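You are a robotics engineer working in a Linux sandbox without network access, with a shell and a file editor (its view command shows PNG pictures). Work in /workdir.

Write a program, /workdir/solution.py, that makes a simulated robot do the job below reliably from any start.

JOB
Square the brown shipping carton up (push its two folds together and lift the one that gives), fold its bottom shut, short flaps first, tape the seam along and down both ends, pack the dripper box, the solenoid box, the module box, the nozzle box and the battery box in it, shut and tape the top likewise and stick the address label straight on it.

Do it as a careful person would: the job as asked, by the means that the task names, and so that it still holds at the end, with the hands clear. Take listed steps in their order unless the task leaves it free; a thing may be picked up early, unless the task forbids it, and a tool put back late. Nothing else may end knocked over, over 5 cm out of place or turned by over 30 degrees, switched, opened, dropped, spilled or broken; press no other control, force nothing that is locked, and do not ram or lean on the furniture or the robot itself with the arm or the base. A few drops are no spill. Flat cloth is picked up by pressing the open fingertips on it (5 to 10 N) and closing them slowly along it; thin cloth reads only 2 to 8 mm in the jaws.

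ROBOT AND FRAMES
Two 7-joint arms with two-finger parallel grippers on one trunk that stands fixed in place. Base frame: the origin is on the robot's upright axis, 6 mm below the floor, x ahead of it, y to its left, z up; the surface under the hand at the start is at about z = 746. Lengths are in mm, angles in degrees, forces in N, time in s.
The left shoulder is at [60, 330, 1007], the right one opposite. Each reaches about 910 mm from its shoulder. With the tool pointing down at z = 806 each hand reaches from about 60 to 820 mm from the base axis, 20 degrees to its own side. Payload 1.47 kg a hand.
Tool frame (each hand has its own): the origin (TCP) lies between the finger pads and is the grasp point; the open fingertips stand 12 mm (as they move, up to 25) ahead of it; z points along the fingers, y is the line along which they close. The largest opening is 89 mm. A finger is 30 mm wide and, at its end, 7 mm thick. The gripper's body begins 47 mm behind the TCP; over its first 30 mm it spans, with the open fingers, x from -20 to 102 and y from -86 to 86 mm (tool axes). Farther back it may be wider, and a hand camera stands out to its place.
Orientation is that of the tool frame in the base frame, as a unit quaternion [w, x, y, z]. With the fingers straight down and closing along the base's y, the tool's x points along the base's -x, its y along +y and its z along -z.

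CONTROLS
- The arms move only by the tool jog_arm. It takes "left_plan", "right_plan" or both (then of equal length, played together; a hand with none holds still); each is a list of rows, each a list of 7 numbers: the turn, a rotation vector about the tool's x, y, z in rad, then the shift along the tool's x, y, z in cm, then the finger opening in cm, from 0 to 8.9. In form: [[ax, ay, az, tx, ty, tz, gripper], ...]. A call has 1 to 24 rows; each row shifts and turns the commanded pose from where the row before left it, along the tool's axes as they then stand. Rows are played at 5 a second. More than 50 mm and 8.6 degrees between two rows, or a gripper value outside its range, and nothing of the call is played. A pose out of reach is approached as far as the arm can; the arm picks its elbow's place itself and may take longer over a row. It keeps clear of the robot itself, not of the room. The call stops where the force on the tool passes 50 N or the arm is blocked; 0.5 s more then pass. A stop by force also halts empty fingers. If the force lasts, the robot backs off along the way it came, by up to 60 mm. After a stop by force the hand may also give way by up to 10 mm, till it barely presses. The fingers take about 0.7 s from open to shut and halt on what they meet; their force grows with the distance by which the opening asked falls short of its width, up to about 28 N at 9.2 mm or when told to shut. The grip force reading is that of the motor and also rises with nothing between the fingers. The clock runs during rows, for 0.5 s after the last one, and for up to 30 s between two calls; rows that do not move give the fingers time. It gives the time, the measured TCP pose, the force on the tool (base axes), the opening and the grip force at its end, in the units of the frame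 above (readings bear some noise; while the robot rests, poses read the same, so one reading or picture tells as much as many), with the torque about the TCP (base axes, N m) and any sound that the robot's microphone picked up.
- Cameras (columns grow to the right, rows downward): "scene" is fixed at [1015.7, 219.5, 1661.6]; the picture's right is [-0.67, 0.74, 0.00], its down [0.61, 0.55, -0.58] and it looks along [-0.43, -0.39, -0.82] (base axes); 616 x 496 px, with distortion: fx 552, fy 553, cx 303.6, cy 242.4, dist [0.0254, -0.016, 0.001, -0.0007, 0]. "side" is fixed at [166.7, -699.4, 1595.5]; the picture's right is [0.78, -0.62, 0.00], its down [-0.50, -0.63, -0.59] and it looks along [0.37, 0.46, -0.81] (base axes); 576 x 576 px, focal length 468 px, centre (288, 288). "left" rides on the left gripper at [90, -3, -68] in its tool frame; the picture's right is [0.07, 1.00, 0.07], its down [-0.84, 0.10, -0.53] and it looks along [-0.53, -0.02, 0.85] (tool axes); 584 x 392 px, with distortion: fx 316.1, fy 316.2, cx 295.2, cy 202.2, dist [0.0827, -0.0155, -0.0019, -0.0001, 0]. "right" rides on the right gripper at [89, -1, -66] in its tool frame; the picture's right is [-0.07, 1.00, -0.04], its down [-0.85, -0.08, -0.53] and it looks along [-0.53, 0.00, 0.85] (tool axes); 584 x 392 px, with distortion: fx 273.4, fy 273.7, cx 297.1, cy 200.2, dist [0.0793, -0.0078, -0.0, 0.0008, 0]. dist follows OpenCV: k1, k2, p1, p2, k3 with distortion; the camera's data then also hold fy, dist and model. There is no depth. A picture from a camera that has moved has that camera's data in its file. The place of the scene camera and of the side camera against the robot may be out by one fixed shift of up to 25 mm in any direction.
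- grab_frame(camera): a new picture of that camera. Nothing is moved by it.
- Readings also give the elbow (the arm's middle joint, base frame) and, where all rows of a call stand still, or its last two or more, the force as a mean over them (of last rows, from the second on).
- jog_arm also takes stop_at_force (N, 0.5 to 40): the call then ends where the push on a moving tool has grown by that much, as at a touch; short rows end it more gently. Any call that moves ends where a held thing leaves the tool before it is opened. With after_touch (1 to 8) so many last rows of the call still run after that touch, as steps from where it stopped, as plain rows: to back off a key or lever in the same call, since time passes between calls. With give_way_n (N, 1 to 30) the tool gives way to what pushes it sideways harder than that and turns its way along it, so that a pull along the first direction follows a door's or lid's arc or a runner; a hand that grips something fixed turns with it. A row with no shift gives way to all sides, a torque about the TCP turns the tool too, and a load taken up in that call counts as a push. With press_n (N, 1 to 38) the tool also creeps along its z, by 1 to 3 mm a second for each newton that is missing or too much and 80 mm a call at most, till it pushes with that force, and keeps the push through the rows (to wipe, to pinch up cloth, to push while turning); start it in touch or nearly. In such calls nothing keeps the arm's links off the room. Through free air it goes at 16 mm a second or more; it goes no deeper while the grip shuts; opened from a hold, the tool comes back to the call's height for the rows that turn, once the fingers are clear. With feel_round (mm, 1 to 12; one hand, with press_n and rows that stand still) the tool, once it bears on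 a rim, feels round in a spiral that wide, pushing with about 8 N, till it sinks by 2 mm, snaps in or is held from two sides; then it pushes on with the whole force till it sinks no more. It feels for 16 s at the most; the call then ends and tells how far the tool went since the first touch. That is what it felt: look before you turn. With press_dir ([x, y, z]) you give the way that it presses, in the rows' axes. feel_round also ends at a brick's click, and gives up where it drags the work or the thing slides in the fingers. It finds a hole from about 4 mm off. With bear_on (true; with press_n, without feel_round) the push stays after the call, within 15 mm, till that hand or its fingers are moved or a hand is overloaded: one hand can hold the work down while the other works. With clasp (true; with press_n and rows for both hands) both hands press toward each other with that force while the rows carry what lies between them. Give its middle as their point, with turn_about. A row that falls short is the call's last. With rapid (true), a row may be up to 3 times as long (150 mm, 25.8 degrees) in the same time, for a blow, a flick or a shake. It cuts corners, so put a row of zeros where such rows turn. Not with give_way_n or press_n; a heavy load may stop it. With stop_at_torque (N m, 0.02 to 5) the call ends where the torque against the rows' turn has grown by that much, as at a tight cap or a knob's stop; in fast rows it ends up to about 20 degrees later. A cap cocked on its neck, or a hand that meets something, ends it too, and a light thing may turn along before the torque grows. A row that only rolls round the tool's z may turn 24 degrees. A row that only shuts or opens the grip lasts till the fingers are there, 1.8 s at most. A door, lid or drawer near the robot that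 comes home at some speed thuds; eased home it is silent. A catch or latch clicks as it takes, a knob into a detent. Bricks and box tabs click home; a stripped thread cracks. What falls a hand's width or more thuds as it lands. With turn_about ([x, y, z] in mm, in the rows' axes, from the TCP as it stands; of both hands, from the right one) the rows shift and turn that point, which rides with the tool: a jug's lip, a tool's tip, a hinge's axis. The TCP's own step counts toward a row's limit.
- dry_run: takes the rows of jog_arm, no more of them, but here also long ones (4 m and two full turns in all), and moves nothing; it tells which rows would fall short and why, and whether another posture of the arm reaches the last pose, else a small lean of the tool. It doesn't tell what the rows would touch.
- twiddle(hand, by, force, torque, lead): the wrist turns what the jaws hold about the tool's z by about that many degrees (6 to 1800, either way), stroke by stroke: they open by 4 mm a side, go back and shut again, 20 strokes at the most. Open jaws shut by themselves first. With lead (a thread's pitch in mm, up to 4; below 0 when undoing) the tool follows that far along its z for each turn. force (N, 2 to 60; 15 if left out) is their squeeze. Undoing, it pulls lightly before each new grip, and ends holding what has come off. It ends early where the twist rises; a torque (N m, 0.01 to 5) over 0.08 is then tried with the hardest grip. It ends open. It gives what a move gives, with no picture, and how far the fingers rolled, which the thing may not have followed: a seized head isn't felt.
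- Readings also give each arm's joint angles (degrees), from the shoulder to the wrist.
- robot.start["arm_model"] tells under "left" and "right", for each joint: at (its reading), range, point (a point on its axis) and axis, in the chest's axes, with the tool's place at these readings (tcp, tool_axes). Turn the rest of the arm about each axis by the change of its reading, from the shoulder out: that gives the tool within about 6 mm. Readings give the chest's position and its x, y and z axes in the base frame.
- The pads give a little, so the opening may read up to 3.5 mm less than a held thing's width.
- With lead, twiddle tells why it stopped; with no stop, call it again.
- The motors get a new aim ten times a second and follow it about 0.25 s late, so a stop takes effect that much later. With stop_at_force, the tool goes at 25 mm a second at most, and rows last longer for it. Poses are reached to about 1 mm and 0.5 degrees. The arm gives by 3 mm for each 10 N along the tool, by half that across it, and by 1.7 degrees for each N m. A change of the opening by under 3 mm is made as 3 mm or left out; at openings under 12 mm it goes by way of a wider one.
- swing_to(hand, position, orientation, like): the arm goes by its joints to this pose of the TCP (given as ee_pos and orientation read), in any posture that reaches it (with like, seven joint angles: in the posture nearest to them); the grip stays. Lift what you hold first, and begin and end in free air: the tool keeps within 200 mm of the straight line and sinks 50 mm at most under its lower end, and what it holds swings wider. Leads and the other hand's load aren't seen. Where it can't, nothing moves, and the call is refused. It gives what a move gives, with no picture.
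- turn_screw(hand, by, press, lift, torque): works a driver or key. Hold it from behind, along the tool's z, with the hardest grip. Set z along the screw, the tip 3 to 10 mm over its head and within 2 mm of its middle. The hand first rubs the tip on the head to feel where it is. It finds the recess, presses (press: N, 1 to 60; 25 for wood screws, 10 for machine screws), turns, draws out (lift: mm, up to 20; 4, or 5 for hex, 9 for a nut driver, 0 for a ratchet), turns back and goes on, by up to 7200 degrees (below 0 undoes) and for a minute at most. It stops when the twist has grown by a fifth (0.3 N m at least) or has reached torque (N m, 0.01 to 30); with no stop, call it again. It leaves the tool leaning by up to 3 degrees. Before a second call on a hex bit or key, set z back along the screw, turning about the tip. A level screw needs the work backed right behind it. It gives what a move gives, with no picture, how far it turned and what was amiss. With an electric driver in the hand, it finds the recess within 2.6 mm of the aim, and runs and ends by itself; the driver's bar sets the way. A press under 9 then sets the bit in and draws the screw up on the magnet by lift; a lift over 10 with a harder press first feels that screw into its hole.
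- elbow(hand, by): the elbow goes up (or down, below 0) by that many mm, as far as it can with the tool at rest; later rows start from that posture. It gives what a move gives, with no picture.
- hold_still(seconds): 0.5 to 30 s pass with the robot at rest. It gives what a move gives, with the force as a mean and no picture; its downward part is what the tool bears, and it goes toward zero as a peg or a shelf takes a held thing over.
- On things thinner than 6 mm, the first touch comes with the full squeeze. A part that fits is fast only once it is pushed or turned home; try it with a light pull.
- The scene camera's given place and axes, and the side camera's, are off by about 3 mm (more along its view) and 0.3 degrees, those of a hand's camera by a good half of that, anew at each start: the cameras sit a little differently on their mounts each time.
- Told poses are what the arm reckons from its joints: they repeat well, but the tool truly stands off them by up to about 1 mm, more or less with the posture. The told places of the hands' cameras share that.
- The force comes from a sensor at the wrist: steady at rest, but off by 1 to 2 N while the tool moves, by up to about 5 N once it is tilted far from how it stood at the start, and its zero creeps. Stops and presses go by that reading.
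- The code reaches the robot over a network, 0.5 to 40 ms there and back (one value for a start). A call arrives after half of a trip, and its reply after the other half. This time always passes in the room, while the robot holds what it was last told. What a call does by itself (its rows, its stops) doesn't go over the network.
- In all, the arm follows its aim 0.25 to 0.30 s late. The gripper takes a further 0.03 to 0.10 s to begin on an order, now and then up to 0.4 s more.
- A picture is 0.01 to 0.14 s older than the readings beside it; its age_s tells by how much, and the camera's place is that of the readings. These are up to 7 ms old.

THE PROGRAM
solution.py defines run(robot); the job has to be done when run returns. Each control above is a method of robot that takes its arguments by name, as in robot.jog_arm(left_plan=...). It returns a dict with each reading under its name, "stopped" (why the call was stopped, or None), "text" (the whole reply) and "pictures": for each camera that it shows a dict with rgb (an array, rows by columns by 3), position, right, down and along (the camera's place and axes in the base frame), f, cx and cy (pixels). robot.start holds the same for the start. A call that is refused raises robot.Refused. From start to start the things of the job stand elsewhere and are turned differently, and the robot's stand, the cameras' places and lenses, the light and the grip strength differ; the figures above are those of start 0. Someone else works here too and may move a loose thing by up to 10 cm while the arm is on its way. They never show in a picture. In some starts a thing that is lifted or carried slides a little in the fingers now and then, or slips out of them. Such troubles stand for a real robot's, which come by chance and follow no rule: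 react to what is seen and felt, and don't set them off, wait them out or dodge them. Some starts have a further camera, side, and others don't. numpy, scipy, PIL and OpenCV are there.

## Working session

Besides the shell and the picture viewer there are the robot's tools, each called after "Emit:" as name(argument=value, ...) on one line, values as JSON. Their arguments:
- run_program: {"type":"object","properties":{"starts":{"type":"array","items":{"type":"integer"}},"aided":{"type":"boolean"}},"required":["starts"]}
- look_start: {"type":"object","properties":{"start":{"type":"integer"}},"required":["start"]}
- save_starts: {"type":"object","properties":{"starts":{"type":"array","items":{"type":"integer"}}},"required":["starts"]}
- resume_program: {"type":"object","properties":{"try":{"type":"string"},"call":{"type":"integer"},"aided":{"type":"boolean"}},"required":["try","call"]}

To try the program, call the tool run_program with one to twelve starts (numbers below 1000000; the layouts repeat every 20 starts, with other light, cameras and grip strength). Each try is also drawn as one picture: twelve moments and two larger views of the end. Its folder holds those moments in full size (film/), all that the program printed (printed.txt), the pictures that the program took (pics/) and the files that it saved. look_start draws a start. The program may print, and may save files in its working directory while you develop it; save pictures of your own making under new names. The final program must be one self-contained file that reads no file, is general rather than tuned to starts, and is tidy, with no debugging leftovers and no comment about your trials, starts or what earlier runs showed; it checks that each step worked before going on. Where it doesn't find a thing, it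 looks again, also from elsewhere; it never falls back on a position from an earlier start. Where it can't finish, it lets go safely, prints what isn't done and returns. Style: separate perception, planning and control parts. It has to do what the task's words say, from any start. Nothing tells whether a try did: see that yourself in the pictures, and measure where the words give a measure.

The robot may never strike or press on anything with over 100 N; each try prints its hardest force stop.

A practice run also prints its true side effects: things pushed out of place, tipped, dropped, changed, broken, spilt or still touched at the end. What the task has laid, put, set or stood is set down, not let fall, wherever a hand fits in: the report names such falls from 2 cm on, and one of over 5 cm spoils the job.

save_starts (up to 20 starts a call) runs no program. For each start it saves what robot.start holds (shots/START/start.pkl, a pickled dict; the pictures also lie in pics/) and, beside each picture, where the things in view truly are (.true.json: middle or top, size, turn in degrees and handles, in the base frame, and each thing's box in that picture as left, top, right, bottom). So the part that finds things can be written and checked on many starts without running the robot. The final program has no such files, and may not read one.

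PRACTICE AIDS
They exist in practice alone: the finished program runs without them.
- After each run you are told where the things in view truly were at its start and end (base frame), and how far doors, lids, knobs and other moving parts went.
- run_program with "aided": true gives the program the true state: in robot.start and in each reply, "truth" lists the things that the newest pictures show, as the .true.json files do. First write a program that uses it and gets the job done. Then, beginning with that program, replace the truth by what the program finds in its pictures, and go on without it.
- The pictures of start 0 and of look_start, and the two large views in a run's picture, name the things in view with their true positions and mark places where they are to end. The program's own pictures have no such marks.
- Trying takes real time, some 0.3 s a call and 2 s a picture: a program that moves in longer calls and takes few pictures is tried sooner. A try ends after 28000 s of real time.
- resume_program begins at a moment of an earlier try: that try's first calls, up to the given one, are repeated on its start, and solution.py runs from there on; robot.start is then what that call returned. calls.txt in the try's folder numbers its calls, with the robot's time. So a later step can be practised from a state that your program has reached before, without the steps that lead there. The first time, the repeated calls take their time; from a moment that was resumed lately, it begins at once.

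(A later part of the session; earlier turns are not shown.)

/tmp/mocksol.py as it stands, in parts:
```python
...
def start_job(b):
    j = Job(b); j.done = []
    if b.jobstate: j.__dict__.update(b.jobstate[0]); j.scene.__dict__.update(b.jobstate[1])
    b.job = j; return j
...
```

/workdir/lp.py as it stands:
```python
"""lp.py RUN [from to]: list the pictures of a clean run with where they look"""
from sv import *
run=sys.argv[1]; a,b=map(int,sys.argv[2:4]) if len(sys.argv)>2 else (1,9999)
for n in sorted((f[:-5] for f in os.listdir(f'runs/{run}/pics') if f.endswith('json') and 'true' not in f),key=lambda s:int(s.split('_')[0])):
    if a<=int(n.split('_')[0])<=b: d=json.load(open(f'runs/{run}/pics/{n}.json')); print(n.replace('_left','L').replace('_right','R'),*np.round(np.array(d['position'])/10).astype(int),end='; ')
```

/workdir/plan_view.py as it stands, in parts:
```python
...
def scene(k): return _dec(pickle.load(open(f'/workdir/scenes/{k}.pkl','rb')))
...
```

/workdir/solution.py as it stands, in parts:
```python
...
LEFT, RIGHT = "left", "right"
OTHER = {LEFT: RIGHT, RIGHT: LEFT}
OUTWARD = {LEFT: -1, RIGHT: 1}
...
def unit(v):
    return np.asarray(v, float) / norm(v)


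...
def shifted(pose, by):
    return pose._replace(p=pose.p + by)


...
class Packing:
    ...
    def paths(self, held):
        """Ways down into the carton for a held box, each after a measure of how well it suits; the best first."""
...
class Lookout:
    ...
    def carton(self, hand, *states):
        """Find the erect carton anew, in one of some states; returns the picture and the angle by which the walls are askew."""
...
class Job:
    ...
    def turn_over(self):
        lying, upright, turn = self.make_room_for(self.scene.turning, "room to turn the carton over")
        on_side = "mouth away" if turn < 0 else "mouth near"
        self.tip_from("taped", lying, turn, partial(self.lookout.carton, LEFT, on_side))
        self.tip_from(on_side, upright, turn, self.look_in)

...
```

Emit:
run_program(starts=[472,473,475,476,478,479,487,482])

```text
start 472: the program ran to its end; ended at 940 s after 569 calls; force stops 0; side effects: none; picture: runs/100_start472/film.png
truly, at the start (base frame, mm): brown shipping carton middle [445.0, -199.0, 737.0], turned -81.0 degrees; dripper box middle [500.0, 181.0, 755.0], turned 100.0 degrees; brown shipping carton inside top [405.0, -205.0, 828.0], turned -81.0 degrees; solenoid box middle [315.0, 210.0, 757.0], turned -20.0 degrees; module box middle [606.0, 209.0, 752.0], turned 7.0 degrees; nozzle box middle [377.0, -42.0, 750.0], turned 116.0 degrees; battery box middle [399.0, 105.0, 746.0], turned -27.0 degrees; address label middle [610.0, 92.0, 810.0], turned -88.0 degrees; brown shipping carton left wall middle [442.0, -179.0, 744.0], turned to 2.0 degrees (shut 90.0, open 0.0); brown shipping carton left bottom flap middle [355.0, -192.0, 744.0], turned to 0.0 degrees (shut 90.0, open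 0.0); brown shipping carton front bottom flap middle [354.0, -213.0, 737.0], turned to 0.0 degrees (shut 90.0, open 0.0); brown shipping carton left top flap middle [528.0, -166.0, 744.0], turned to 0.0 degrees (shut 90.0, open 0.0); brown shipping carton front top flap middle [535.0, -185.0, 737.0], turned to 0.0 degrees (shut 90.0, open 0.0); brown shipping carton back wall middle [472.0, -377.0, 747.0], turned to 178.0 degrees (shut 90.0, open 0.0); brown shipping carton back bottom flap middle [381.0, -391.0, 747.0], turned to 0.0 degrees (shut 90.0, open 0.0); brown shipping carton right wall middle [475.0, -397.0, 740.0], turned to 2.0 degrees (shut 90.0, open 0.0)
truly, at the end (base frame, mm): brown shipping carton middle [559.0, -189.0, 782.0], turned -75.0 degrees; dripper box middle [509.0, -141.0, 763.0], turned -75.0 degrees; brown shipping carton inside top [471.0, -214.0, 743.0], turned -75.0 degrees; solenoid box middle [431.0, -163.0, 765.0], turned 106.0 degrees; module box middle [539.0, -258.0, 760.0], turned 106.0 degrees; nozzle box middle [467.0, -279.0, 757.0], turned 105.0 degrees; battery box middle [509.0, -141.0, 794.0], turned 105.0 degrees; address label middle [429.0, -224.0, 830.0], turned -165.0 degrees; brown shipping carton left top flap middle [452.0, -149.0, 824.0], turned to 89.9 degrees (shut 90.0, open 0.0); brown shipping carton back top flap middle [426.0, -223.0, 828.0], turned to 90.2 degrees (shut 90.0, open 0.0); brown shipping carton front top flap middle [515.0, -201.0, 828.0], turned to 90.2 degrees (shut 90.0, open 0.0); brown shipping carton right top flap middle [489.0, -276.0, 824.0], turned to 89.9 degrees (shut 90.0, open 0.0); brown shipping carton left wall middle [441.0, -104.0, 782.0], turned to 90.8 degrees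 (shut 90.0, open 0.0); brown shipping carton back wall middle [382.0, -235.0, 782.0], turned to 89.2 degrees (shut 90.0, open 0.0); brown shipping carton left bottom flap middle [452.0, -149.0, 740.0], turned to 89.7 degrees (shut 90.0, open 0.0); brown shipping carton back bottom flap middle [426.0, -223.0, 737.0], turned to 90.0 degrees (shut 90.0, open 0.0)
truly, parts that move: brown shipping carton left wall turns from 90 (shut) to 0 (open) degrees: 2 at the start, 2 to 135 on the way, 90.8 at the end; brown shipping carton left bottom flap turns from 90 (shut) to 0 (open) degrees: 0 at the start, 0 to 115.4 on the way, 89.7 at the end; brown shipping carton front bottom flap turns from 90 (shut) to 0 (open) degrees: 0 at the start, 0 to 90.3 on the way, 90 at the end; brown shipping carton left top flap turns from 90 (shut) to 0 (open) degrees: 0 at the start, 0 to 98 on the way, 89.9 at the end; brown shipping carton front top flap turns from 90 (shut) to 0 (open) degrees: 0 at the start, -2.1 to 90.3 on the way, 90.2 at the end; brown shipping carton back wall turns from 90 (shut) to 0 (open) degrees: 178 at the start, 45 to 178 on the way, 89.2 at the end; brown shipping carton back bottom flap turns from 90 (shut) to 0 (open) degrees: 0 at the start, -1.1 to 90.3 on the way, 90 at the end; brown shipping carton right wall turns from 90 (shut) to 0 (open) degrees: 2 at the start, 2 to 135 on the way, 90.8 at the end
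the carton is packed, taped and labelled

start 473: the program ran to its end; ended at 903 s after 515 calls; force stops 0; side effects: none; picture: runs/100_start473/film.png
truly, at the start (base frame, mm): brown shipping carton middle [507.0, -64.0, 751.0], turned -61.0 degrees; dripper box middle [458.0, 293.0, 767.0], turned 1.0 degrees; brown shipping carton inside top [473.0, -83.0, 842.0], turned -61.0 degrees; solenoid box middle [679.0, 89.0, 769.0], turned 4.0 degrees; module box middle [528.0, 153.0, 765.0], turned -96.0 degrees; nozzle box middle [331.0, 362.0, 763.0], turned -140.0 degrees; battery box middle [431.0, 171.0, 759.0], turned 163.0 degrees; address label middle [639.0, 326.0, 824.0], turned -93.0 degrees; brown shipping carton left bottom flap middle [421.0, -89.0, 758.0], turned to 0.0 degrees (shut 90.0, open 0.0); brown shipping carton front bottom flap middle [428.0, -109.0, 751.0], turned to 0.0 degrees (shut 90.0, open 0.0); brown shipping carton left wall middle [498.0, -47.0, 758.0], turned to 2.0 degrees (shut 90.0, open 0.0); brown shipping carton back bottom flap middle [515.0, -266.0, 761.0], turned to 0.0 degrees (shut 90.0, open 0.0); brown shipping carton back wall middle [595.0, -221.0, 761.0], turned to 178.0 degrees (shut 90.0, open 0.0); brown shipping carton right bottom flap middle [528.0, -282.0, 754.0], turned to -0.0 degrees (shut 90.0, open 0.0); brown shipping carton left top flap middle [574.0, -4.0, 758.0], turned to 0.0 degrees (shut 90.0, open 0.0); brown shipping carton right wall middle [605.0, -239.0, 754.0], turned to 2.0 degrees (shut 90.0, open 0.0)
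truly, at the end (base frame, mm): brown shipping carton middle [571.0, -151.0, 796.0], turned -81.0 degrees; dripper box middle [514.0, -98.0, 775.0], turned -82.0 degrees; brown shipping carton inside top [481.0, -165.0, 757.0], turned -81.0 degrees; solenoid box middle [433.0, -113.0, 777.0], turned -81.0 degrees; module box middle [539.0, -216.0, 772.0], turned -81.0 degrees; nozzle box middle [479.0, -184.0, 769.0], turned -80.0 degrees; battery box middle [480.0, -174.0, 793.0], turned 99.0 degrees; address label middle [442.0, -174.0, 844.0], turned -171.0 degrees; brown shipping carton left top flap middle [471.0, -101.0, 838.0], turned to 89.9 degrees (shut 90.0, open 0.0); brown shipping carton back top flap middle [435.0, -176.0, 842.0], turned to 90.2 degrees (shut 90.0, open 0.0); brown shipping carton front top flap middle [526.0, -158.0, 842.0], turned to 90.2 degrees (shut 90.0, open 0.0); brown shipping carton right top flap middle [490.0, -232.0, 838.0], turned to 89.9 degrees (shut 90.0, open 0.0); brown shipping carton left wall middle [463.0, -56.0, 796.0], turned to 88.9 degrees (shut 90.0, open 0.0); brown shipping carton back wall middle [390.0, -183.0, 796.0], turned to 91.1 degrees (shut 90.0, open 0.0); brown shipping carton left bottom flap middle [471.0, -101.0, 754.0], turned to 89.7 degrees (shut 90.0, open 0.0); brown shipping carton back bottom flap middle [435.0, -176.0, 751.0], turned to 90.0 degrees (shut 90.0, open 0.0)
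truly, parts that move: brown shipping carton left bottom flap turns from 90 (shut) to 0 (open) degrees: 0 at the start, -0.2 to 115.2 on the way, 89.7 at the end; brown shipping carton front bottom flap turns from 90 (shut) to 0 (open) degrees: 0 at the start, 0 to 90.3 on the way, 90 at the end; brown shipping carton left wall turns from 90 (shut) to 0 (open) degrees: 2 at the start, 2 to 135 on the way, 88.9 at the end; brown shipping carton back bottom flap turns from 90 (shut) to 0 (open) degrees: 0 at the start, -1.1 to 90.3 on the way, 90 at the end; brown shipping carton back wall turns from 90 (shut) to 0 (open) degrees: 178 at the start, 45 to 178 on the way, 91.1 at the end; brown shipping carton right bottom flap turns from 90 (shut) to 0 (open) degrees: -0 at the start, -0.6 to 117.9 on the way, 89.7 at the end; brown shipping carton left top flap turns from 90 (shut) to 0 (open) degrees: 0 at the start, 0 to 97.2 on the way, 89.9 at the end; brown shipping carton right wall turns from 90 (shut) to 0 (open) degrees: 2 at the start, 2 to 135 on the way, 88.9 at the end
the carton is packed, taped and labelled

start 475: the program ran to its end; ended at 971 s after 599 calls; force stops 0; side effects: none; picture: runs/100_start475/film.png
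truly, at the start (base frame, mm): brown shipping carton middle [447.0, -174.0, 738.0], turned 2.0 degrees; dripper box middle [413.0, 84.0, 757.0], turned 156.0 degrees; brown shipping carton inside top [448.0, -214.0, 830.0], turned 2.0 degrees; solenoid box middle [473.0, 228.0, 759.0], turned -168.0 degrees; module box middle [511.0, 67.0, 754.0], turned 76.0 degrees; nozzle box middle [583.0, 127.0, 752.0], turned -28.0 degrees; battery box middle [586.0, 27.0, 748.0], turned -177.0 degrees; address label middle [720.0, 68.0, 812.0], turned -116.0 degrees; brown shipping carton left bottom flap middle [430.0, -262.0, 745.0], turned to 0.0 degrees (shut 90.0, open 0.0); brown shipping carton front bottom flap middle [450.0, -266.0, 738.0], turned to 0.0 degrees (shut 90.0, open 0.0); brown shipping carton back bottom flap middle [630.0, -259.0, 748.0], turned to 0.0 degrees (shut 90.0, open 0.0); brown shipping carton left wall middle [427.0, -175.0, 745.0], turned to 2.0 degrees (shut 90.0, open 0.0); brown shipping carton right bottom flap middle [650.0, -255.0, 741.0], turned to -0.0 degrees (shut 90.0, open 0.0); brown shipping carton back wall middle [626.0, -168.0, 748.0], turned to 178.0 degrees (shut 90.0, open 0.0); brown shipping carton right wall middle [647.0, -167.0, 741.0], turned to 2.0 degrees (shut 90.0, open 0.0); brown shipping carton left top flap middle [423.0, -88.0, 745.0], turned to 0.0 degrees (shut 90.0, open 0.0)
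truly, at the end (base frame, mm): brown shipping carton middle [573.0, -190.0, 784.0], turned -85.0 degrees; dripper box middle [531.0, -142.0, 764.0], turned -85.0 degrees; brown shipping carton inside top [482.0, -198.0, 744.0], turned -85.0 degrees; solenoid box middle [545.0, -257.0, 766.0], turned -84.0 degrees; module box middle [453.0, -132.0, 761.0], turned -84.0 degrees; nozzle box middle [477.0, -223.0, 759.0], turned -85.0 degrees; battery box middle [452.0, -140.0, 790.0], turned 96.0 degrees; address label middle [439.0, -202.0, 831.0], turned -173.0 degrees; brown shipping carton back top flap middle [436.0, -202.0, 829.0], turned to 90.2 degrees (shut 90.0, open 0.0); brown shipping carton left top flap middle [476.0, -132.0, 826.0], turned to 89.9 degrees (shut 90.0, open 0.0); brown shipping carton front top flap middle [528.0, -194.0, 829.0], turned to 90.2 degrees (shut 90.0, open 0.0); brown shipping carton right top flap middle [487.0, -264.0, 826.0], turned to 89.9 degrees (shut 90.0, open 0.0); brown shipping carton left wall middle [472.0, -87.0, 784.0], turned to 89.7 degrees (shut 90.0, open 0.0); brown shipping carton back wall middle [390.0, -206.0, 784.0], turned to 90.3 degrees (shut 90.0, open 0.0); brown shipping carton left bottom flap middle [476.0, -132.0, 742.0], turned to 89.7 degrees (shut 90.0, open 0.0); brown shipping carton back bottom flap middle [436.0, -202.0, 738.0], turned to 90.0 degrees (shut 90.0, open 0.0)
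truly, parts that move: brown shipping carton left bottom flap turns from 90 (shut) to 0 (open) degrees: 0 at the start, 0 to 114.6 on the way, 89.7 at the end; brown shipping carton front bottom flap turns from 90 (shut) to 0 (open) degrees: 0 at the start, 0 to 90.3 on the way, 90 at the end; brown shipping carton back bottom flap turns from 90 (shut) to 0 (open) degrees: 0 at the start, -0.8 to 90.3 on the way, 90 at the end; brown shipping carton left wall turns from 90 (shut) to 0 (open) degrees: 2 at the start, 2 to 135 on the way, 89.7 at the end; brown shipping carton right bottom flap turns from 90 (shut) to 0 (open) degrees: -0 at the start, -0.4 to 118.6 on the way, 89.7 at the end; brown shipping carton back wall turns from 90 (shut) to 0 (open) degrees: 178 at the start, 45 to 178 on the way, 90.3 at the end; brown shipping carton right wall turns from 90 (shut) to 0 (open) degrees: 2 at the start, 2 to 135 on the way, 89.7 at the end; brown shipping carton left top flap turns from 90 (shut) to 0 (open) degrees: 0 at the start, 0 to 97.8 on the way, 89.9 at the end
trying again: the gun has slipped out of the fingers
trying again: the gun has slipped out of the fingers
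the carton is packed, taped and labelled

start 476: the program ran to its end; ended at 937 s after 533 calls; force stops 0; side effects: none; picture: runs/100_start476/film.png
truly, at the start (base frame, mm): brown shipping carton middle [498.0, 73.0, 738.0], turned -96.0 degrees; dripper box middle [722.0, 221.0, 756.0], turned -41.0 degrees; brown shipping carton inside top [459.0, 77.0, 830.0], turned -96.0 degrees; solenoid box middle [326.0, 317.0, 758.0], turned -10.0 degrees; module box middle [300.0, 423.0, 753.0], turned 23.0 degrees; nozzle box middle [335.0, 224.0, 751.0], turned 76.0 degrees; battery box middle [548.0, 241.0, 747.0], turned 17.0 degrees; address label middle [627.0, 381.0, 811.0], turned -47.0 degrees; brown shipping carton left wall middle [500.0, 93.0, 745.0], turned to 2.0 degrees (shut 90.0, open 0.0); brown shipping carton left bottom flap middle [413.0, 102.0, 745.0], turned to 0.0 degrees (shut 90.0, open 0.0); brown shipping carton front bottom flap middle [408.0, 83.0, 738.0], turned to 0.0 degrees (shut 90.0, open 0.0); brown shipping carton back wall middle [480.0, -106.0, 748.0], turned to 178.0 degrees (shut 90.0, open 0.0); brown shipping carton back bottom flap middle [389.0, -96.0, 748.0], turned to 0.0 degrees (shut 90.0, open 0.0); brown shipping carton left top flap middle [587.0, 85.0, 745.0], turned to 0.0 degrees (shut 90.0, open 0.0); label feeder middle [646.0, 399.0, 774.0], turned -47.0 degrees; brown shipping carton front top flap middle [589.0, 64.0, 738.0], turned to 0.0 degrees (shut 90.0, open 0.0)
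truly, at the end (base frame, mm): brown shipping carton middle [557.0, -105.0, 784.0], turned -81.0 degrees; dripper box middle [515.0, -59.0, 763.0], turned 100.0 degrees; brown shipping carton inside top [466.0, -120.0, 744.0], turned -81.0 degrees; solenoid box middle [432.0, -64.0, 765.0], turned -80.0 degrees; module box middle [523.0, -174.0, 760.0], turned 101.0 degrees; nozzle box middle [427.0, -151.0, 758.0], turned 98.0 degrees; battery box middle [433.0, -154.0, 784.0], turned 99.0 degrees; address label middle [427.0, -131.0, 831.0], turned -171.0 degrees; brown shipping carton back top flap middle [421.0, -130.0, 829.0], turned to 90.2 degrees (shut 90.0, open 0.0); brown shipping carton left top flap middle [456.0, -56.0, 825.0], turned to 89.9 degrees (shut 90.0, open 0.0); brown shipping carton front top flap middle [512.0, -113.0, 829.0], turned to 90.2 degrees (shut 90.0, open 0.0); brown shipping carton right top flap middle [477.0, -187.0, 825.0], turned to 89.9 degrees (shut 90.0, open 0.0); brown shipping carton left wall middle [448.0, -11.0, 784.0], turned to 89.2 degrees (shut 90.0, open 0.0); brown shipping carton back wall middle [376.0, -137.0, 784.0], turned to 90.8 degrees (shut 90.0, open 0.0); brown shipping carton left bottom flap middle [456.0, -56.0, 742.0], turned to 89.7 degrees (shut 90.0, open 0.0); brown shipping carton back bottom flap middle [421.0, -130.0, 738.0], turned to 90.0 degrees (shut 90.0, open 0.0)
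truly, parts that move: brown shipping carton left wall turns from 90 (shut) to 0 (open) degrees: 2 at the start, 2 to 135 on the way, 89.2 at the end; brown shipping carton left bottom flap turns from 90 (shut) to 0 (open) degrees: 0 at the start, -0.1 to 114.5 on the way, 89.7 at the end; brown shipping carton front bottom flap turns from 90 (shut) to 0 (open) degrees: 0 at the start, 0 to 90.3 on the way, 90 at the end; brown shipping carton back wall turns from 90 (shut) to 0 (open) degrees: 178 at the start, 45 to 178 on the way, 90.8 at the end; brown shipping carton back bottom flap turns from 90 (shut) to 0 (open) degrees: 0 at the start, -0.5 to 90.3 on the way, 90 at the end; brown shipping carton left top flap turns from 90 (shut) to 0 (open) degrees: 0 at the start, 0 to 98 on the way, 89.9 at the end; brown shipping carton front top flap turns from 90 (shut) to 0 (open) degrees: 0 at the start, -1.3 to 90.3 on the way, 90.2 at the end; brown shipping carton right wall turns from 90 (shut) to 0 (open) degrees: 2 at the start, 2 to 135 on the way, 89.2 at the end
the carton is packed, taped and labelled

start 478: the program ran to its end; ended at 1231 s after 636 calls; force stops 0; side effects: none; picture: runs/100_start478/film.png
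truly, at the start (base frame, mm): brown shipping carton middle [560.0, -305.0, 734.0], turned -108.0 degrees; dripper box middle [434.0, 7.0, 752.0], turned 85.0 degrees; brown shipping carton inside top [523.0, -293.0, 826.0], turned -108.0 degrees; solenoid box middle [522.0, 0.0, 754.0], turned -86.0 degrees; module box middle [542.0, 174.0, 749.0], turned -106.0 degrees; nozzle box middle [539.0, -108.0, 747.0], turned 141.0 degrees; battery box middle [409.0, -92.0, 743.0], turned -88.0 degrees; address label middle [700.0, -69.0, 808.0], turned -112.0 degrees; brown shipping carton left bottom flap middle [483.0, -259.0, 741.0], turned to 0.0 degrees (shut 90.0, open 0.0); brown shipping carton back bottom flap middle [419.0, -449.0, 744.0], turned to 0.0 degrees (shut 90.0, open 0.0); brown shipping carton front bottom flap middle [473.0, -277.0, 734.0], turned to 0.0 degrees (shut 90.0, open 0.0); brown shipping carton right bottom flap middle [417.0, -469.0, 737.0], turned to -0.0 degrees (shut 90.0, open 0.0); brown shipping carton left wall middle [566.0, -285.0, 741.0], turned to 2.0 degrees (shut 90.0, open 0.0); brown shipping carton back wall middle [506.0, -476.0, 744.0], turned to 178.0 degrees (shut 90.0, open 0.0); brown shipping carton right wall middle [500.0, -496.0, 737.0], turned to 2.0 degrees (shut 90.0, open 0.0); brown shipping carton left top flap middle [650.0, -312.0, 741.0], turned to 0.0 degrees (shut 90.0, open 0.0)
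truly, at the end (base frame, mm): brown shipping carton middle [543.0, -260.0, 780.0], turned -80.0 degrees; dripper box middle [490.0, -209.0, 759.0], turned -84.0 degrees; brown shipping carton inside top [453.0, -276.0, 740.0], turned -80.0 degrees; solenoid box middle [405.0, -224.0, 761.0], turned 100.0 degrees; module box middle [425.0, -340.0, 756.0], turned 100.0 degrees; nozzle box middle [500.0, -294.0, 754.0], turned 102.0 degrees; battery box middle [495.0, -214.0, 789.0], turned 99.0 degrees; address label middle [409.0, -284.0, 827.0], turned -170.0 degrees; brown shipping carton left top flap middle [441.0, -211.0, 822.0], turned to 89.9 degrees (shut 90.0, open 0.0); brown shipping carton back top flap middle [407.0, -284.0, 825.0], turned to 90.2 degrees (shut 90.0, open 0.0); brown shipping carton front top flap middle [498.0, -268.0, 825.0], turned to 90.2 degrees (shut 90.0, open 0.0); brown shipping carton right top flap middle [465.0, -341.0, 822.0], turned to 89.9 degrees (shut 90.0, open 0.0); brown shipping carton left wall middle [432.0, -166.0, 780.0], turned to 90.1 degrees (shut 90.0, open 0.0); brown shipping carton back wall middle [362.0, -292.0, 780.0], turned to 89.9 degrees (shut 90.0, open 0.0); brown shipping carton left bottom flap middle [441.0, -211.0, 738.0], turned to 89.7 degrees (shut 90.0, open 0.0); brown shipping carton back bottom flap middle [407.0, -284.0, 734.0], turned to 90.0 degrees (shut 90.0, open 0.0)
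truly, parts that move: brown shipping carton left bottom flap turns from 90 (shut) to 0 (open) degrees: 0 at the start, 0 to 115.2 on the way, 89.7 at the end; brown shipping carton back bottom flap turns from 90 (shut) to 0 (open) degrees: 0 at the start, -1.1 to 90.3 on the way, 90 at the end; brown shipping carton front bottom flap turns from 90 (shut) to 0 (open) degrees: 0 at the start, 0 to 90.3 on the way, 90 at the end; brown shipping carton right bottom flap turns from 90 (shut) to 0 (open) degrees: -0 at the start, -0 to 114.9 on the way, 89.7 at the end; brown shipping carton left wall turns from 90 (shut) to 0 (open) degrees: 2 at the start, 2 to 135 on the way, 90.1 at the end; brown shipping carton back wall turns from 90 (shut) to 0 (open) degrees: 178 at the start, 45 to 178 on the way, 89.9 at the end; brown shipping carton right wall turns from 90 (shut) to 0 (open) degrees: 2 at the start, 2 to 135 on the way, 90.1 at the end; brown shipping carton left top flap turns from 90 (shut) to 0 (open) degrees: 0 at the start, 0 to 97.5 on the way, 89.9 at the end
the carton is packed, taped and labelled

start 479: the program ran to its end; ended at 922 s after 546 calls; force stops 0; side effects: none; picture: runs/100_start479/film.png
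truly, at the start (base frame, mm): brown shipping carton middle [513.0, -2.0, 739.0], turned -57.0 degrees; dripper box middle [422.0, 333.0, 757.0], turned -93.0 degrees; brown shipping carton inside top [480.0, -24.0, 831.0], turned -57.0 degrees; solenoid box middle [538.0, 337.0, 759.0], turned -45.0 degrees; module box middle [296.0, 354.0, 754.0], turned -122.0 degrees; nozzle box middle [410.0, 243.0, 752.0], turned 85.0 degrees; battery box middle [334.0, 189.0, 748.0], turned -95.0 degrees; address label middle [659.0, 276.0, 812.0], turned -105.0 degrees; brown shipping carton left bottom flap middle [429.0, -34.0, 746.0], turned to 0.0 degrees (shut 90.0, open 0.0); brown shipping carton front bottom flap middle [437.0, -53.0, 739.0], turned to 0.0 degrees (shut 90.0, open 0.0); brown shipping carton back bottom flap middle [536.0, -203.0, 749.0], turned to 0.0 degrees (shut 90.0, open 0.0); brown shipping carton left wall middle [502.0, 15.0, 746.0], turned to 2.0 degrees (shut 90.0, open 0.0); brown shipping carton right bottom flap middle [551.0, -217.0, 742.0], turned to -0.0 degrees (shut 90.0, open 0.0); brown shipping carton back wall middle [612.0, -152.0, 749.0], turned to 178.0 degrees (shut 90.0, open 0.0); label feeder middle [684.0, 270.0, 775.0], turned -105.0 degrees; brown shipping carton left top flap middle [575.0, 63.0, 746.0], turned to 0.0 degrees (shut 90.0, open 0.0)
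truly, at the end (base frame, mm): brown shipping carton middle [545.0, -158.0, 784.0], turned -84.0 degrees; dripper box middle [502.0, -96.0, 765.0], turned 96.0 degrees; brown shipping carton inside top [454.0, -167.0, 745.0], turned -84.0 degrees; solenoid box middle [425.0, -105.0, 767.0], turned 98.0 degrees; module box middle [508.0, -222.0, 762.0], turned -79.0 degrees; nozzle box middle [440.0, -188.0, 759.0], turned 97.0 degrees; battery box middle [440.0, -180.0, 785.0], turned -85.0 degrees; address label middle [410.0, -167.0, 832.0], turned -175.0 degrees; brown shipping carton left top flap middle [447.0, -101.0, 826.0], turned to 89.9 degrees (shut 90.0, open 0.0); brown shipping carton back top flap middle [407.0, -170.0, 830.0], turned to 90.2 degrees (shut 90.0, open 0.0); brown shipping carton front top flap middle [500.0, -163.0, 830.0], turned to 90.2 degrees (shut 90.0, open 0.0); brown shipping carton right top flap middle [460.0, -232.0, 826.0], turned to 89.9 degrees (shut 90.0, open 0.0); brown shipping carton left wall middle [443.0, -55.0, 784.0], turned to 90.4 degrees (shut 90.0, open 0.0); brown shipping carton back wall middle [362.0, -175.0, 784.0], turned to 89.6 degrees (shut 90.0, open 0.0); brown shipping carton left bottom flap middle [447.0, -101.0, 743.0], turned to 89.7 degrees (shut 90.0, open 0.0); brown shipping carton back bottom flap middle [407.0, -170.0, 739.0], turned to 90.0 degrees (shut 90.0, open 0.0)
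truly, parts that move: brown shipping carton left bottom flap turns from 90 (shut) to 0 (open) degrees: 0 at the start, 0 to 114.6 on the way, 89.7 at the end; brown shipping carton front bottom flap turns from 90 (shut) to 0 (open) degrees: 0 at the start, 0 to 90.3 on the way, 90 at the end; brown shipping carton back bottom flap turns from 90 (shut) to 0 (open) degrees: 0 at the start, -1 to 90.3 on the way, 90 at the end; brown shipping carton left wall turns from 90 (shut) to 0 (open) degrees: 2 at the start, 2 to 135 on the way, 90.4 at the end; brown shipping carton right bottom flap turns from 90 (shut) to 0 (open) degrees: -0 at the start, -0.1 to 114.8 on the way, 89.7 at the end; brown shipping carton back wall turns from 90 (shut) to 0 (open) degrees: 178 at the start, 45 to 178 on the way, 89.6 at the end; brown shipping carton left top flap turns from 90 (shut) to 0 (open) degrees: 0 at the start, 0 to 96.4 on the way, 89.9 at the end; brown shipping carton front top flap turns from 90 (shut) to 0 (open) degrees: 0 at the start, -0.9 to 90.3 on the way, 90.2 at the end
the carton is packed, taped and labelled

start 487: the program ran to its end; ended at 920 s after 557 calls; force stops 0; side effects: none; picture: runs/100_start487/film.png
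truly, at the start (base frame, mm): brown shipping carton middle [466.0, -143.0, 745.0], turned -72.0 degrees; dripper box middle [451.0, 141.0, 764.0], turned 158.0 degrees; brown shipping carton inside top [428.0, -155.0, 837.0], turned -72.0 degrees; solenoid box middle [470.0, 227.0, 766.0], turned -23.0 degrees; module box middle [502.0, 29.0, 761.0], turned 80.0 degrees; nozzle box middle [688.0, -47.0, 759.0], turned -139.0 degrees; battery box middle [618.0, 331.0, 755.0], turned -124.0 degrees; address label middle [601.0, 105.0, 818.0], turned -109.0 degrees; brown shipping carton back wall middle [520.0, -315.0, 755.0], turned to 178.0 degrees (shut 90.0, open 0.0); brown shipping carton back top flap middle [607.0, -287.0, 755.0], turned to 0.0 degrees (shut 90.0, open 0.0); brown shipping carton back bottom flap middle [433.0, -342.0, 755.0], turned to 0.0 degrees (shut 90.0, open 0.0); red tape gun middle [559.0, -486.0, 772.0], turned 18.0 degrees; label feeder middle [626.0, 97.0, 781.0], turned -109.0 degrees; brown shipping carton left wall middle [460.0, -124.0, 752.0], turned to 2.0 degrees (shut 90.0, open 0.0); brown shipping carton front top flap middle [553.0, -116.0, 745.0], turned to 0.0 degrees (shut 90.0, open 0.0); brown shipping carton left top flap middle [543.0, -98.0, 752.0], turned to 0.0 degrees (shut 90.0, open 0.0)
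truly, at the end (base frame, mm): brown shipping carton middle [544.0, -194.0, 791.0], turned -90.0 degrees; dripper box middle [505.0, -139.0, 771.0], turned -90.0 degrees; brown shipping carton inside top [453.0, -195.0, 751.0], turned -90.0 degrees; solenoid box middle [427.0, -136.0, 773.0], turned 90.0 degrees; module box middle [403.0, -227.0, 768.0], turned -93.0 degrees; battery box middle [476.0, -252.0, 792.0], turned -89.0 degrees; address label middle [409.0, -197.0, 838.0], turned 180.0 degrees; brown shipping carton back top flap middle [406.0, -196.0, 836.0], turned to 90.2 degrees (shut 90.0, open 0.0); brown shipping carton left top flap middle [453.0, -129.0, 833.0], turned to 89.9 degrees (shut 90.0, open 0.0); brown shipping carton front top flap middle [499.0, -194.0, 836.0], turned to 90.2 degrees (shut 90.0, open 0.0); brown shipping carton right top flap middle [453.0, -261.0, 833.0], turned to 89.9 degrees (shut 90.0, open 0.0); brown shipping carton left wall middle [452.0, -83.0, 791.0], turned to 89.6 degrees (shut 90.0, open 0.0); brown shipping carton back wall middle [361.0, -196.0, 791.0], turned to 90.4 degrees (shut 90.0, open 0.0); brown shipping carton left bottom flap middle [453.0, -129.0, 749.0], turned to 89.7 degrees (shut 90.0, open 0.0); brown shipping carton back bottom flap middle [406.0, -196.0, 745.0], turned to 90.0 degrees (shut 90.0, open 0.0); brown shipping carton right wall middle [453.0, -307.0, 791.0], turned to 89.6 degrees (shut 90.0, open 0.0)
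truly, parts that move: brown shipping carton back wall turns from 90 (shut) to 0 (open) degrees: 178 at the start, 45 to 178 on the way, 90.4 at the end; brown shipping carton back top flap turns from 90 (shut) to 0 (open) degrees: 0 at the start, 0 to 90.3 on the way, 90.2 at the end; brown shipping carton back bottom flap turns from 90 (shut) to 0 (open) degrees: 0 at the start, -0.4 to 90.3 on the way, 90 at the end; brown shipping carton left wall turns from 90 (shut) to 0 (open) degrees: 2 at the start, 2 to 135 on the way, 89.6 at the end; brown shipping carton front top flap turns from 90 (shut) to 0 (open) degrees: 0 at the start, -1.3 to 90.3 on the way, 90.2 at the end; brown shipping carton left top flap turns from 90 (shut) to 0 (open) degrees: 0 at the start, -0.1 to 99.1 on the way, 89.9 at the end; brown shipping carton left bottom flap turns from 90 (shut) to 0 (open) degrees: 0 at the start, -0.1 to 113.8 on the way, 89.7 at the end; brown shipping carton front bottom flap turns from 90 (shut) to 0 (open) degrees: 0 at the start, 0 to 90.3 on the way, 90 at the end
the carton is packed, taped and labelled

start 482: the program ran to its end; ended at 983 s after 557 calls; force stops 0; side effects: none; picture: runs/100_start482/film.png
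truly, at the start (base frame, mm): brown shipping carton middle [443.0, -189.0, 732.0], turned -88.0 degrees; dripper box middle [364.0, 100.0, 750.0], turned -92.0 degrees; brown shipping carton inside top [403.0, -190.0, 824.0], turned -88.0 degrees; solenoid box middle [390.0, 282.0, 752.0], turned 84.0 degrees; module box middle [434.0, 75.0, 747.0], turned 68.0 degrees; nozzle box middle [558.0, 97.0, 745.0], turned -40.0 degrees; battery box middle [467.0, 176.0, 741.0], turned 158.0 degrees; address label middle [687.0, 145.0, 806.0], turned -102.0 degrees; brown shipping carton left wall middle [442.0, -169.0, 739.0], turned to 2.0 degrees (shut 90.0, open 0.0); brown shipping carton back wall middle [450.0, -369.0, 742.0], turned to 178.0 degrees (shut 90.0, open 0.0); brown shipping carton left top flap middle [529.0, -165.0, 739.0], turned to 0.0 degrees (shut 90.0, open 0.0); brown shipping carton front top flap middle [534.0, -185.0, 732.0], turned to 0.0 degrees (shut 90.0, open 0.0); brown shipping carton left bottom flap middle [354.0, -172.0, 739.0], turned to 0.0 degrees (shut 90.0, open 0.0); brown shipping carton back top flap middle [541.0, -365.0, 742.0], turned to 0.0 degrees (shut 90.0, open 0.0); brown shipping carton front bottom flap middle [351.0, -193.0, 732.0], turned to 0.0 degrees (shut 90.0, open 0.0); brown shipping carton right wall middle [451.0, -389.0, 735.0], turned to 2.0 degrees (shut 90.0, open 0.0)
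truly, at the end (base frame, mm): brown shipping carton middle [605.0, -155.0, 778.0], turned -85.0 degrees; dripper box middle [553.0, -94.0, 757.0], turned 92.0 degrees; brown shipping carton inside top [513.0, -163.0, 738.0], turned -85.0 degrees; solenoid box middle [578.0, -217.0, 759.0], turned 95.0 degrees; module box middle [497.0, -226.0, 754.0], turned 95.0 degrees; nozzle box middle [462.0, -147.0, 752.0], turned 98.0 degrees; battery box middle [558.0, -105.0, 788.0], turned -85.0 degrees; address label middle [472.0, -174.0, 825.0], turned -175.0 degrees; brown shipping carton back top flap middle [468.0, -169.0, 823.0], turned to 90.2 degrees (shut 90.0, open 0.0); brown shipping carton left top flap middle [508.0, -98.0, 820.0], turned to 89.9 degrees (shut 90.0, open 0.0); brown shipping carton front top flap middle [559.0, -159.0, 823.0], turned to 90.2 degrees (shut 90.0, open 0.0); brown shipping carton right top flap middle [519.0, -230.0, 820.0], turned to 89.9 degrees (shut 90.0, open 0.0); brown shipping carton left wall middle [503.0, -53.0, 778.0], turned to 89.4 degrees (shut 90.0, open 0.0); brown shipping carton back wall middle [422.0, -173.0, 778.0], turned to 90.6 degrees (shut 90.0, open 0.0); brown shipping carton left bottom flap middle [508.0, -98.0, 736.0], turned to 89.7 degrees (shut 90.0, open 0.0); brown shipping carton back bottom flap middle [468.0, -169.0, 732.0], turned to 90.0 degrees (shut 90.0, open 0.0)
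truly, parts that move: brown shipping carton left wall turns from 90 (shut) to 0 (open) degrees: 2 at the start, 2 to 135 on the way, 89.4 at the end; brown shipping carton back wall turns from 90 (shut) to 0 (open) degrees: 178 at the start, 45 to 178 on the way, 90.6 at the end; brown shipping carton left top flap turns from 90 (shut) to 0 (open) degrees: 0 at the start, 0 to 96.7 on the way, 89.9 at the end; brown shipping carton front top flap turns from 90 (shut) to 0 (open) degrees: 0 at the start, -3.3 to 90.3 on the way, 90.2 at the end; brown shipping carton left bottom flap turns from 90 (shut) to 0 (open) degrees: 0 at the start, -0.1 to 114.1 on the way, 89.7 at the end; brown shipping carton back top flap turns from 90 (shut) to 0 (open) degrees: 0 at the start, 0 to 90.3 on the way, 90.2 at the end; brown shipping carton front bottom flap turns from 90 (shut) to 0 (open) degrees: 0 at the start, 0 to 90.3 on the way, 90 at the end; brown shipping carton right wall turns from 90 (shut) to 0 (open) degrees: 2 at the start, 2 to 135 on the way, 89.4 at the end
trying again: the gun has slipped out of the fingers
trying again: the tape gun is not back in its place
trying again: the battery does not come to stand where it should
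the carton is packed, taped and labelled
```

```bash
cd /workdir; python3 ends.py '100_start47[2356]'; cp v/a.png v/b.png; python3 ends.py '100_start4[78][2789]' ; cat ends.py; cat parts_dev/x12.py
```

```text
"""ends.py GLOB...: crops of the tape-check and label pictures of clean runs"""
from lib import *
import sys,json,glob,os
rows=[]
for d in sorted(x for g in sys.argv[1:] for x in glob.glob('runs/'+g)):
    names=sorted((f[:-5] for f in os.listdir(d+'/pics') if f.endswith('json') and 'true' not in f and not f.startswith('000')),key=lambda s:int(s.split('_')[0]))
    meta={n:json.load(open(f'{d}/pics/{n}.json')) for n in names}
    trip=[]
    for a,b,c in zip(names,names[1:],names[2:]):
        if 'left' in a and 'left' in b and 'right' in c and meta[b]['along'][1]<-.3 and meta[c]['along'][1]>.3: trip.append((a,b,c))
    if len(trip)<2: print(d,'few',trip); continue
    sel=[trip[-2] if int(trip[-1][0].split('_')[0])-int(trip[-2][0].split('_')[0])>200 else trip[-3],trip[-1]]
    o=[]
    for n in [x for t in sel for x in t]+[names[-1]]:
        im=np.array(Image.open(f'{d}/pics/{n}.png').convert('RGB'))[10:290,150:450]
        im=cv2.resize(im,(225,210),interpolation=cv2.INTER_AREA).astype(float); im=(255*(im/max(im.max(),1))**.8).astype(np.uint8)
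        cv2.putText(im,d[14:]+' '+n,(2,12),0,.4,(255,255,255)); o.append(im)
    rows.append(np.hstack(o))
Image.fromarray(np.vstack(rows)).save('v/a.png')
class Drop(Exception): pass
_main = main
def main(b):
    if not b.jobstate: _main(b); j = b.job
    else: j = start_job(b)
    rng = np.random.default_rng(int(abs(j.scene.carton.centre[0]) * 100) + b.n); P = builtins.print; orig = b.call; _rg = j.right_gun; log = []
    def right_gun(gun): log.append(f'({gun.centre[0]:.0f},{gun.centre[1]:.0f},y{gun.yaw:.0f},{gun.R[2, 2]:.0f})'); _rg(gun)
    Job.right_gun = lambda s, g: right_gun(g)
    if b.jobstate: b.grip(RIGHT, 50); j.clear_hands(); j.tidy_gun(); P('first', *log, j.gun_home)
    for k in range(7):
        if j.gun_home: return
        j.insist(j.take_gun); left = [rng.integers(0, 6)]; home = j.gun_home; log.clear(); _said.clear()
        _said.update({k: 9 for k in ('tryingagainthetapegunisnotbackinitsplace', 'heardthud')})
        def call(control, **a):
            r = orig(control, **a); left[0] -= 'right_plan' in a or a.get('hand') == RIGHT
            if left[0] < 0: raise Drop
            return r
        b.call = call
        with contextlib.suppress(Drop, Failed): b.reach(RIGHT, [TapeRun(j.scene.carton, gun_as_held()).lead_in()], NEAR_CARTON)
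        del b.call; b.resync(RIGHT); at = b.pose(RIGHT).p; n = b.n
        if RIGHT in b.loads: b.unload(RIGHT)
        b.grip(RIGHT, 60); b.wait(1); j.clear_hands(); j.tidy_gun(); t = b.T.get('red tape gun', {})
        P(f'DROP #{n}-{b.n} at', at.round(), *log, 'off', round(norm(home.centre[:2] - t.get('centre', [0, 0])[:2])), t.get('tilt'))
```

View /workdir/v/b.png

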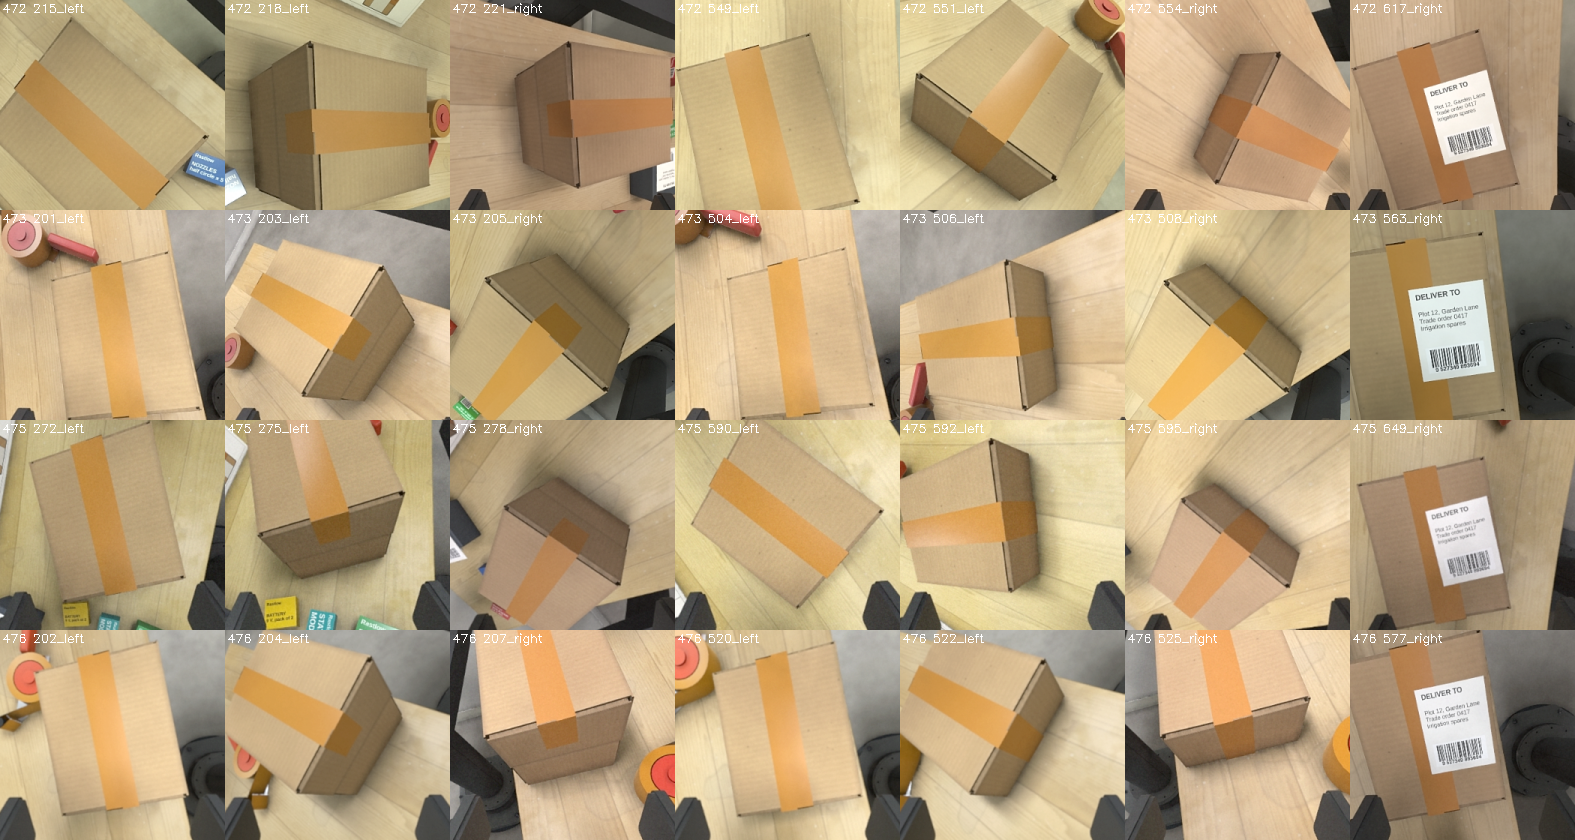

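View /workdir/v/a.png

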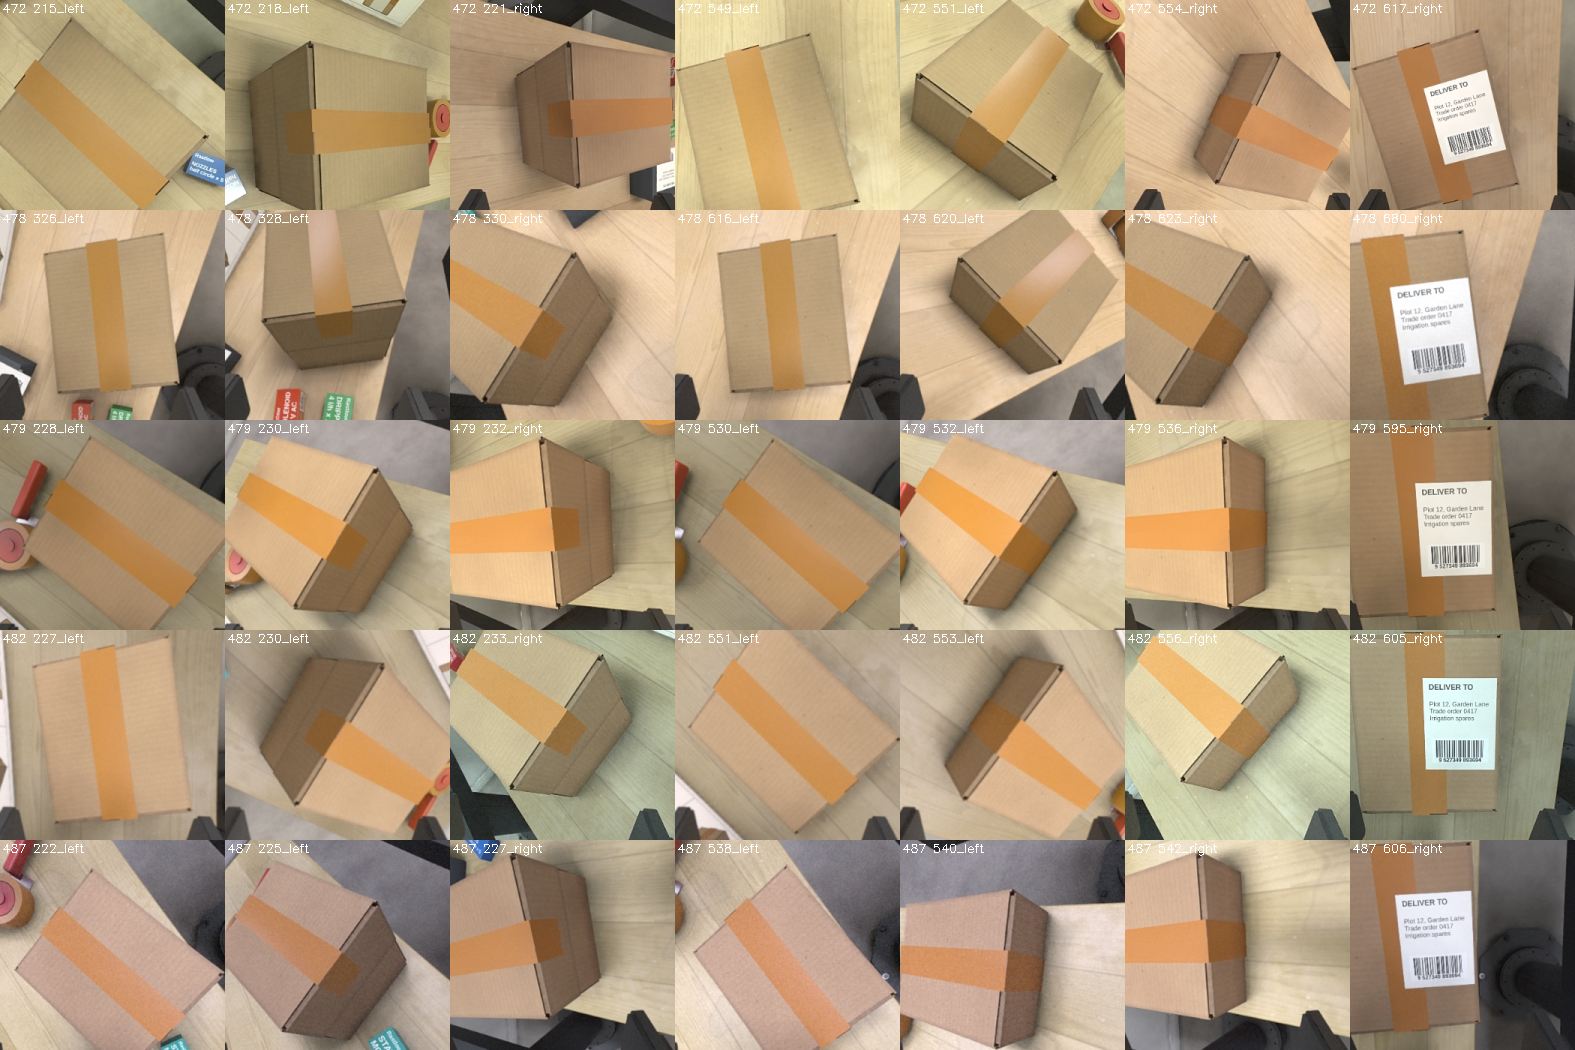

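```bash
cd /workdir && python3 lp.py 100_start487 330 440; cat > parts_dev/x13.py <<'E'
_ts = tipping_stages; LET = []
def main(b):
    j = start_job(b); plan = list(SHARES); _play = b.play; P = builtins.print
    def play(*stages):
        if len(stages) == 2 and len(stages[0].paths[LEFT]) == 18 and plan:
            k = plan.pop(0); c = stages[0]
            if k:
                u = unit(c.paths[RIGHT][k].p - c.paths[LEFT][k].p); P(f'#{b.n} letting slip at', k)
                wide = {h: shifted(c.paths[h][k], u * OUTWARD[h] * 13) for h in OTHER}
                stages = (c._replace(paths={h: c.paths[h][:k + 1] + [wide[h]] * 4 + c.paths[h][k + 1:] for h in OTHER}), stages[1])
        return _play(*stages)
    b.play = play
    try: j.turn_over(); P('turned', j.scene.carton.centre, j.scene.carton.yaw)
    except Failed as e: P('FAILED', e, b.n)
E
echo "SHARES = [8, 6, 0]" > parts_dev/x14.py; ./b "x13 x14" 096_start452 188
```

```text
331L 50 -8 112; 340L 51 8 86; 356L 41 -14 122; 358L 68 -5 108; 360L 61 -11 112; 369R 61 -11 84; 386R 40 -22 123; 388L 62 33 107; 391L 62 22 112; 395L 68 41 84; 413L 42 -15 122; 
```

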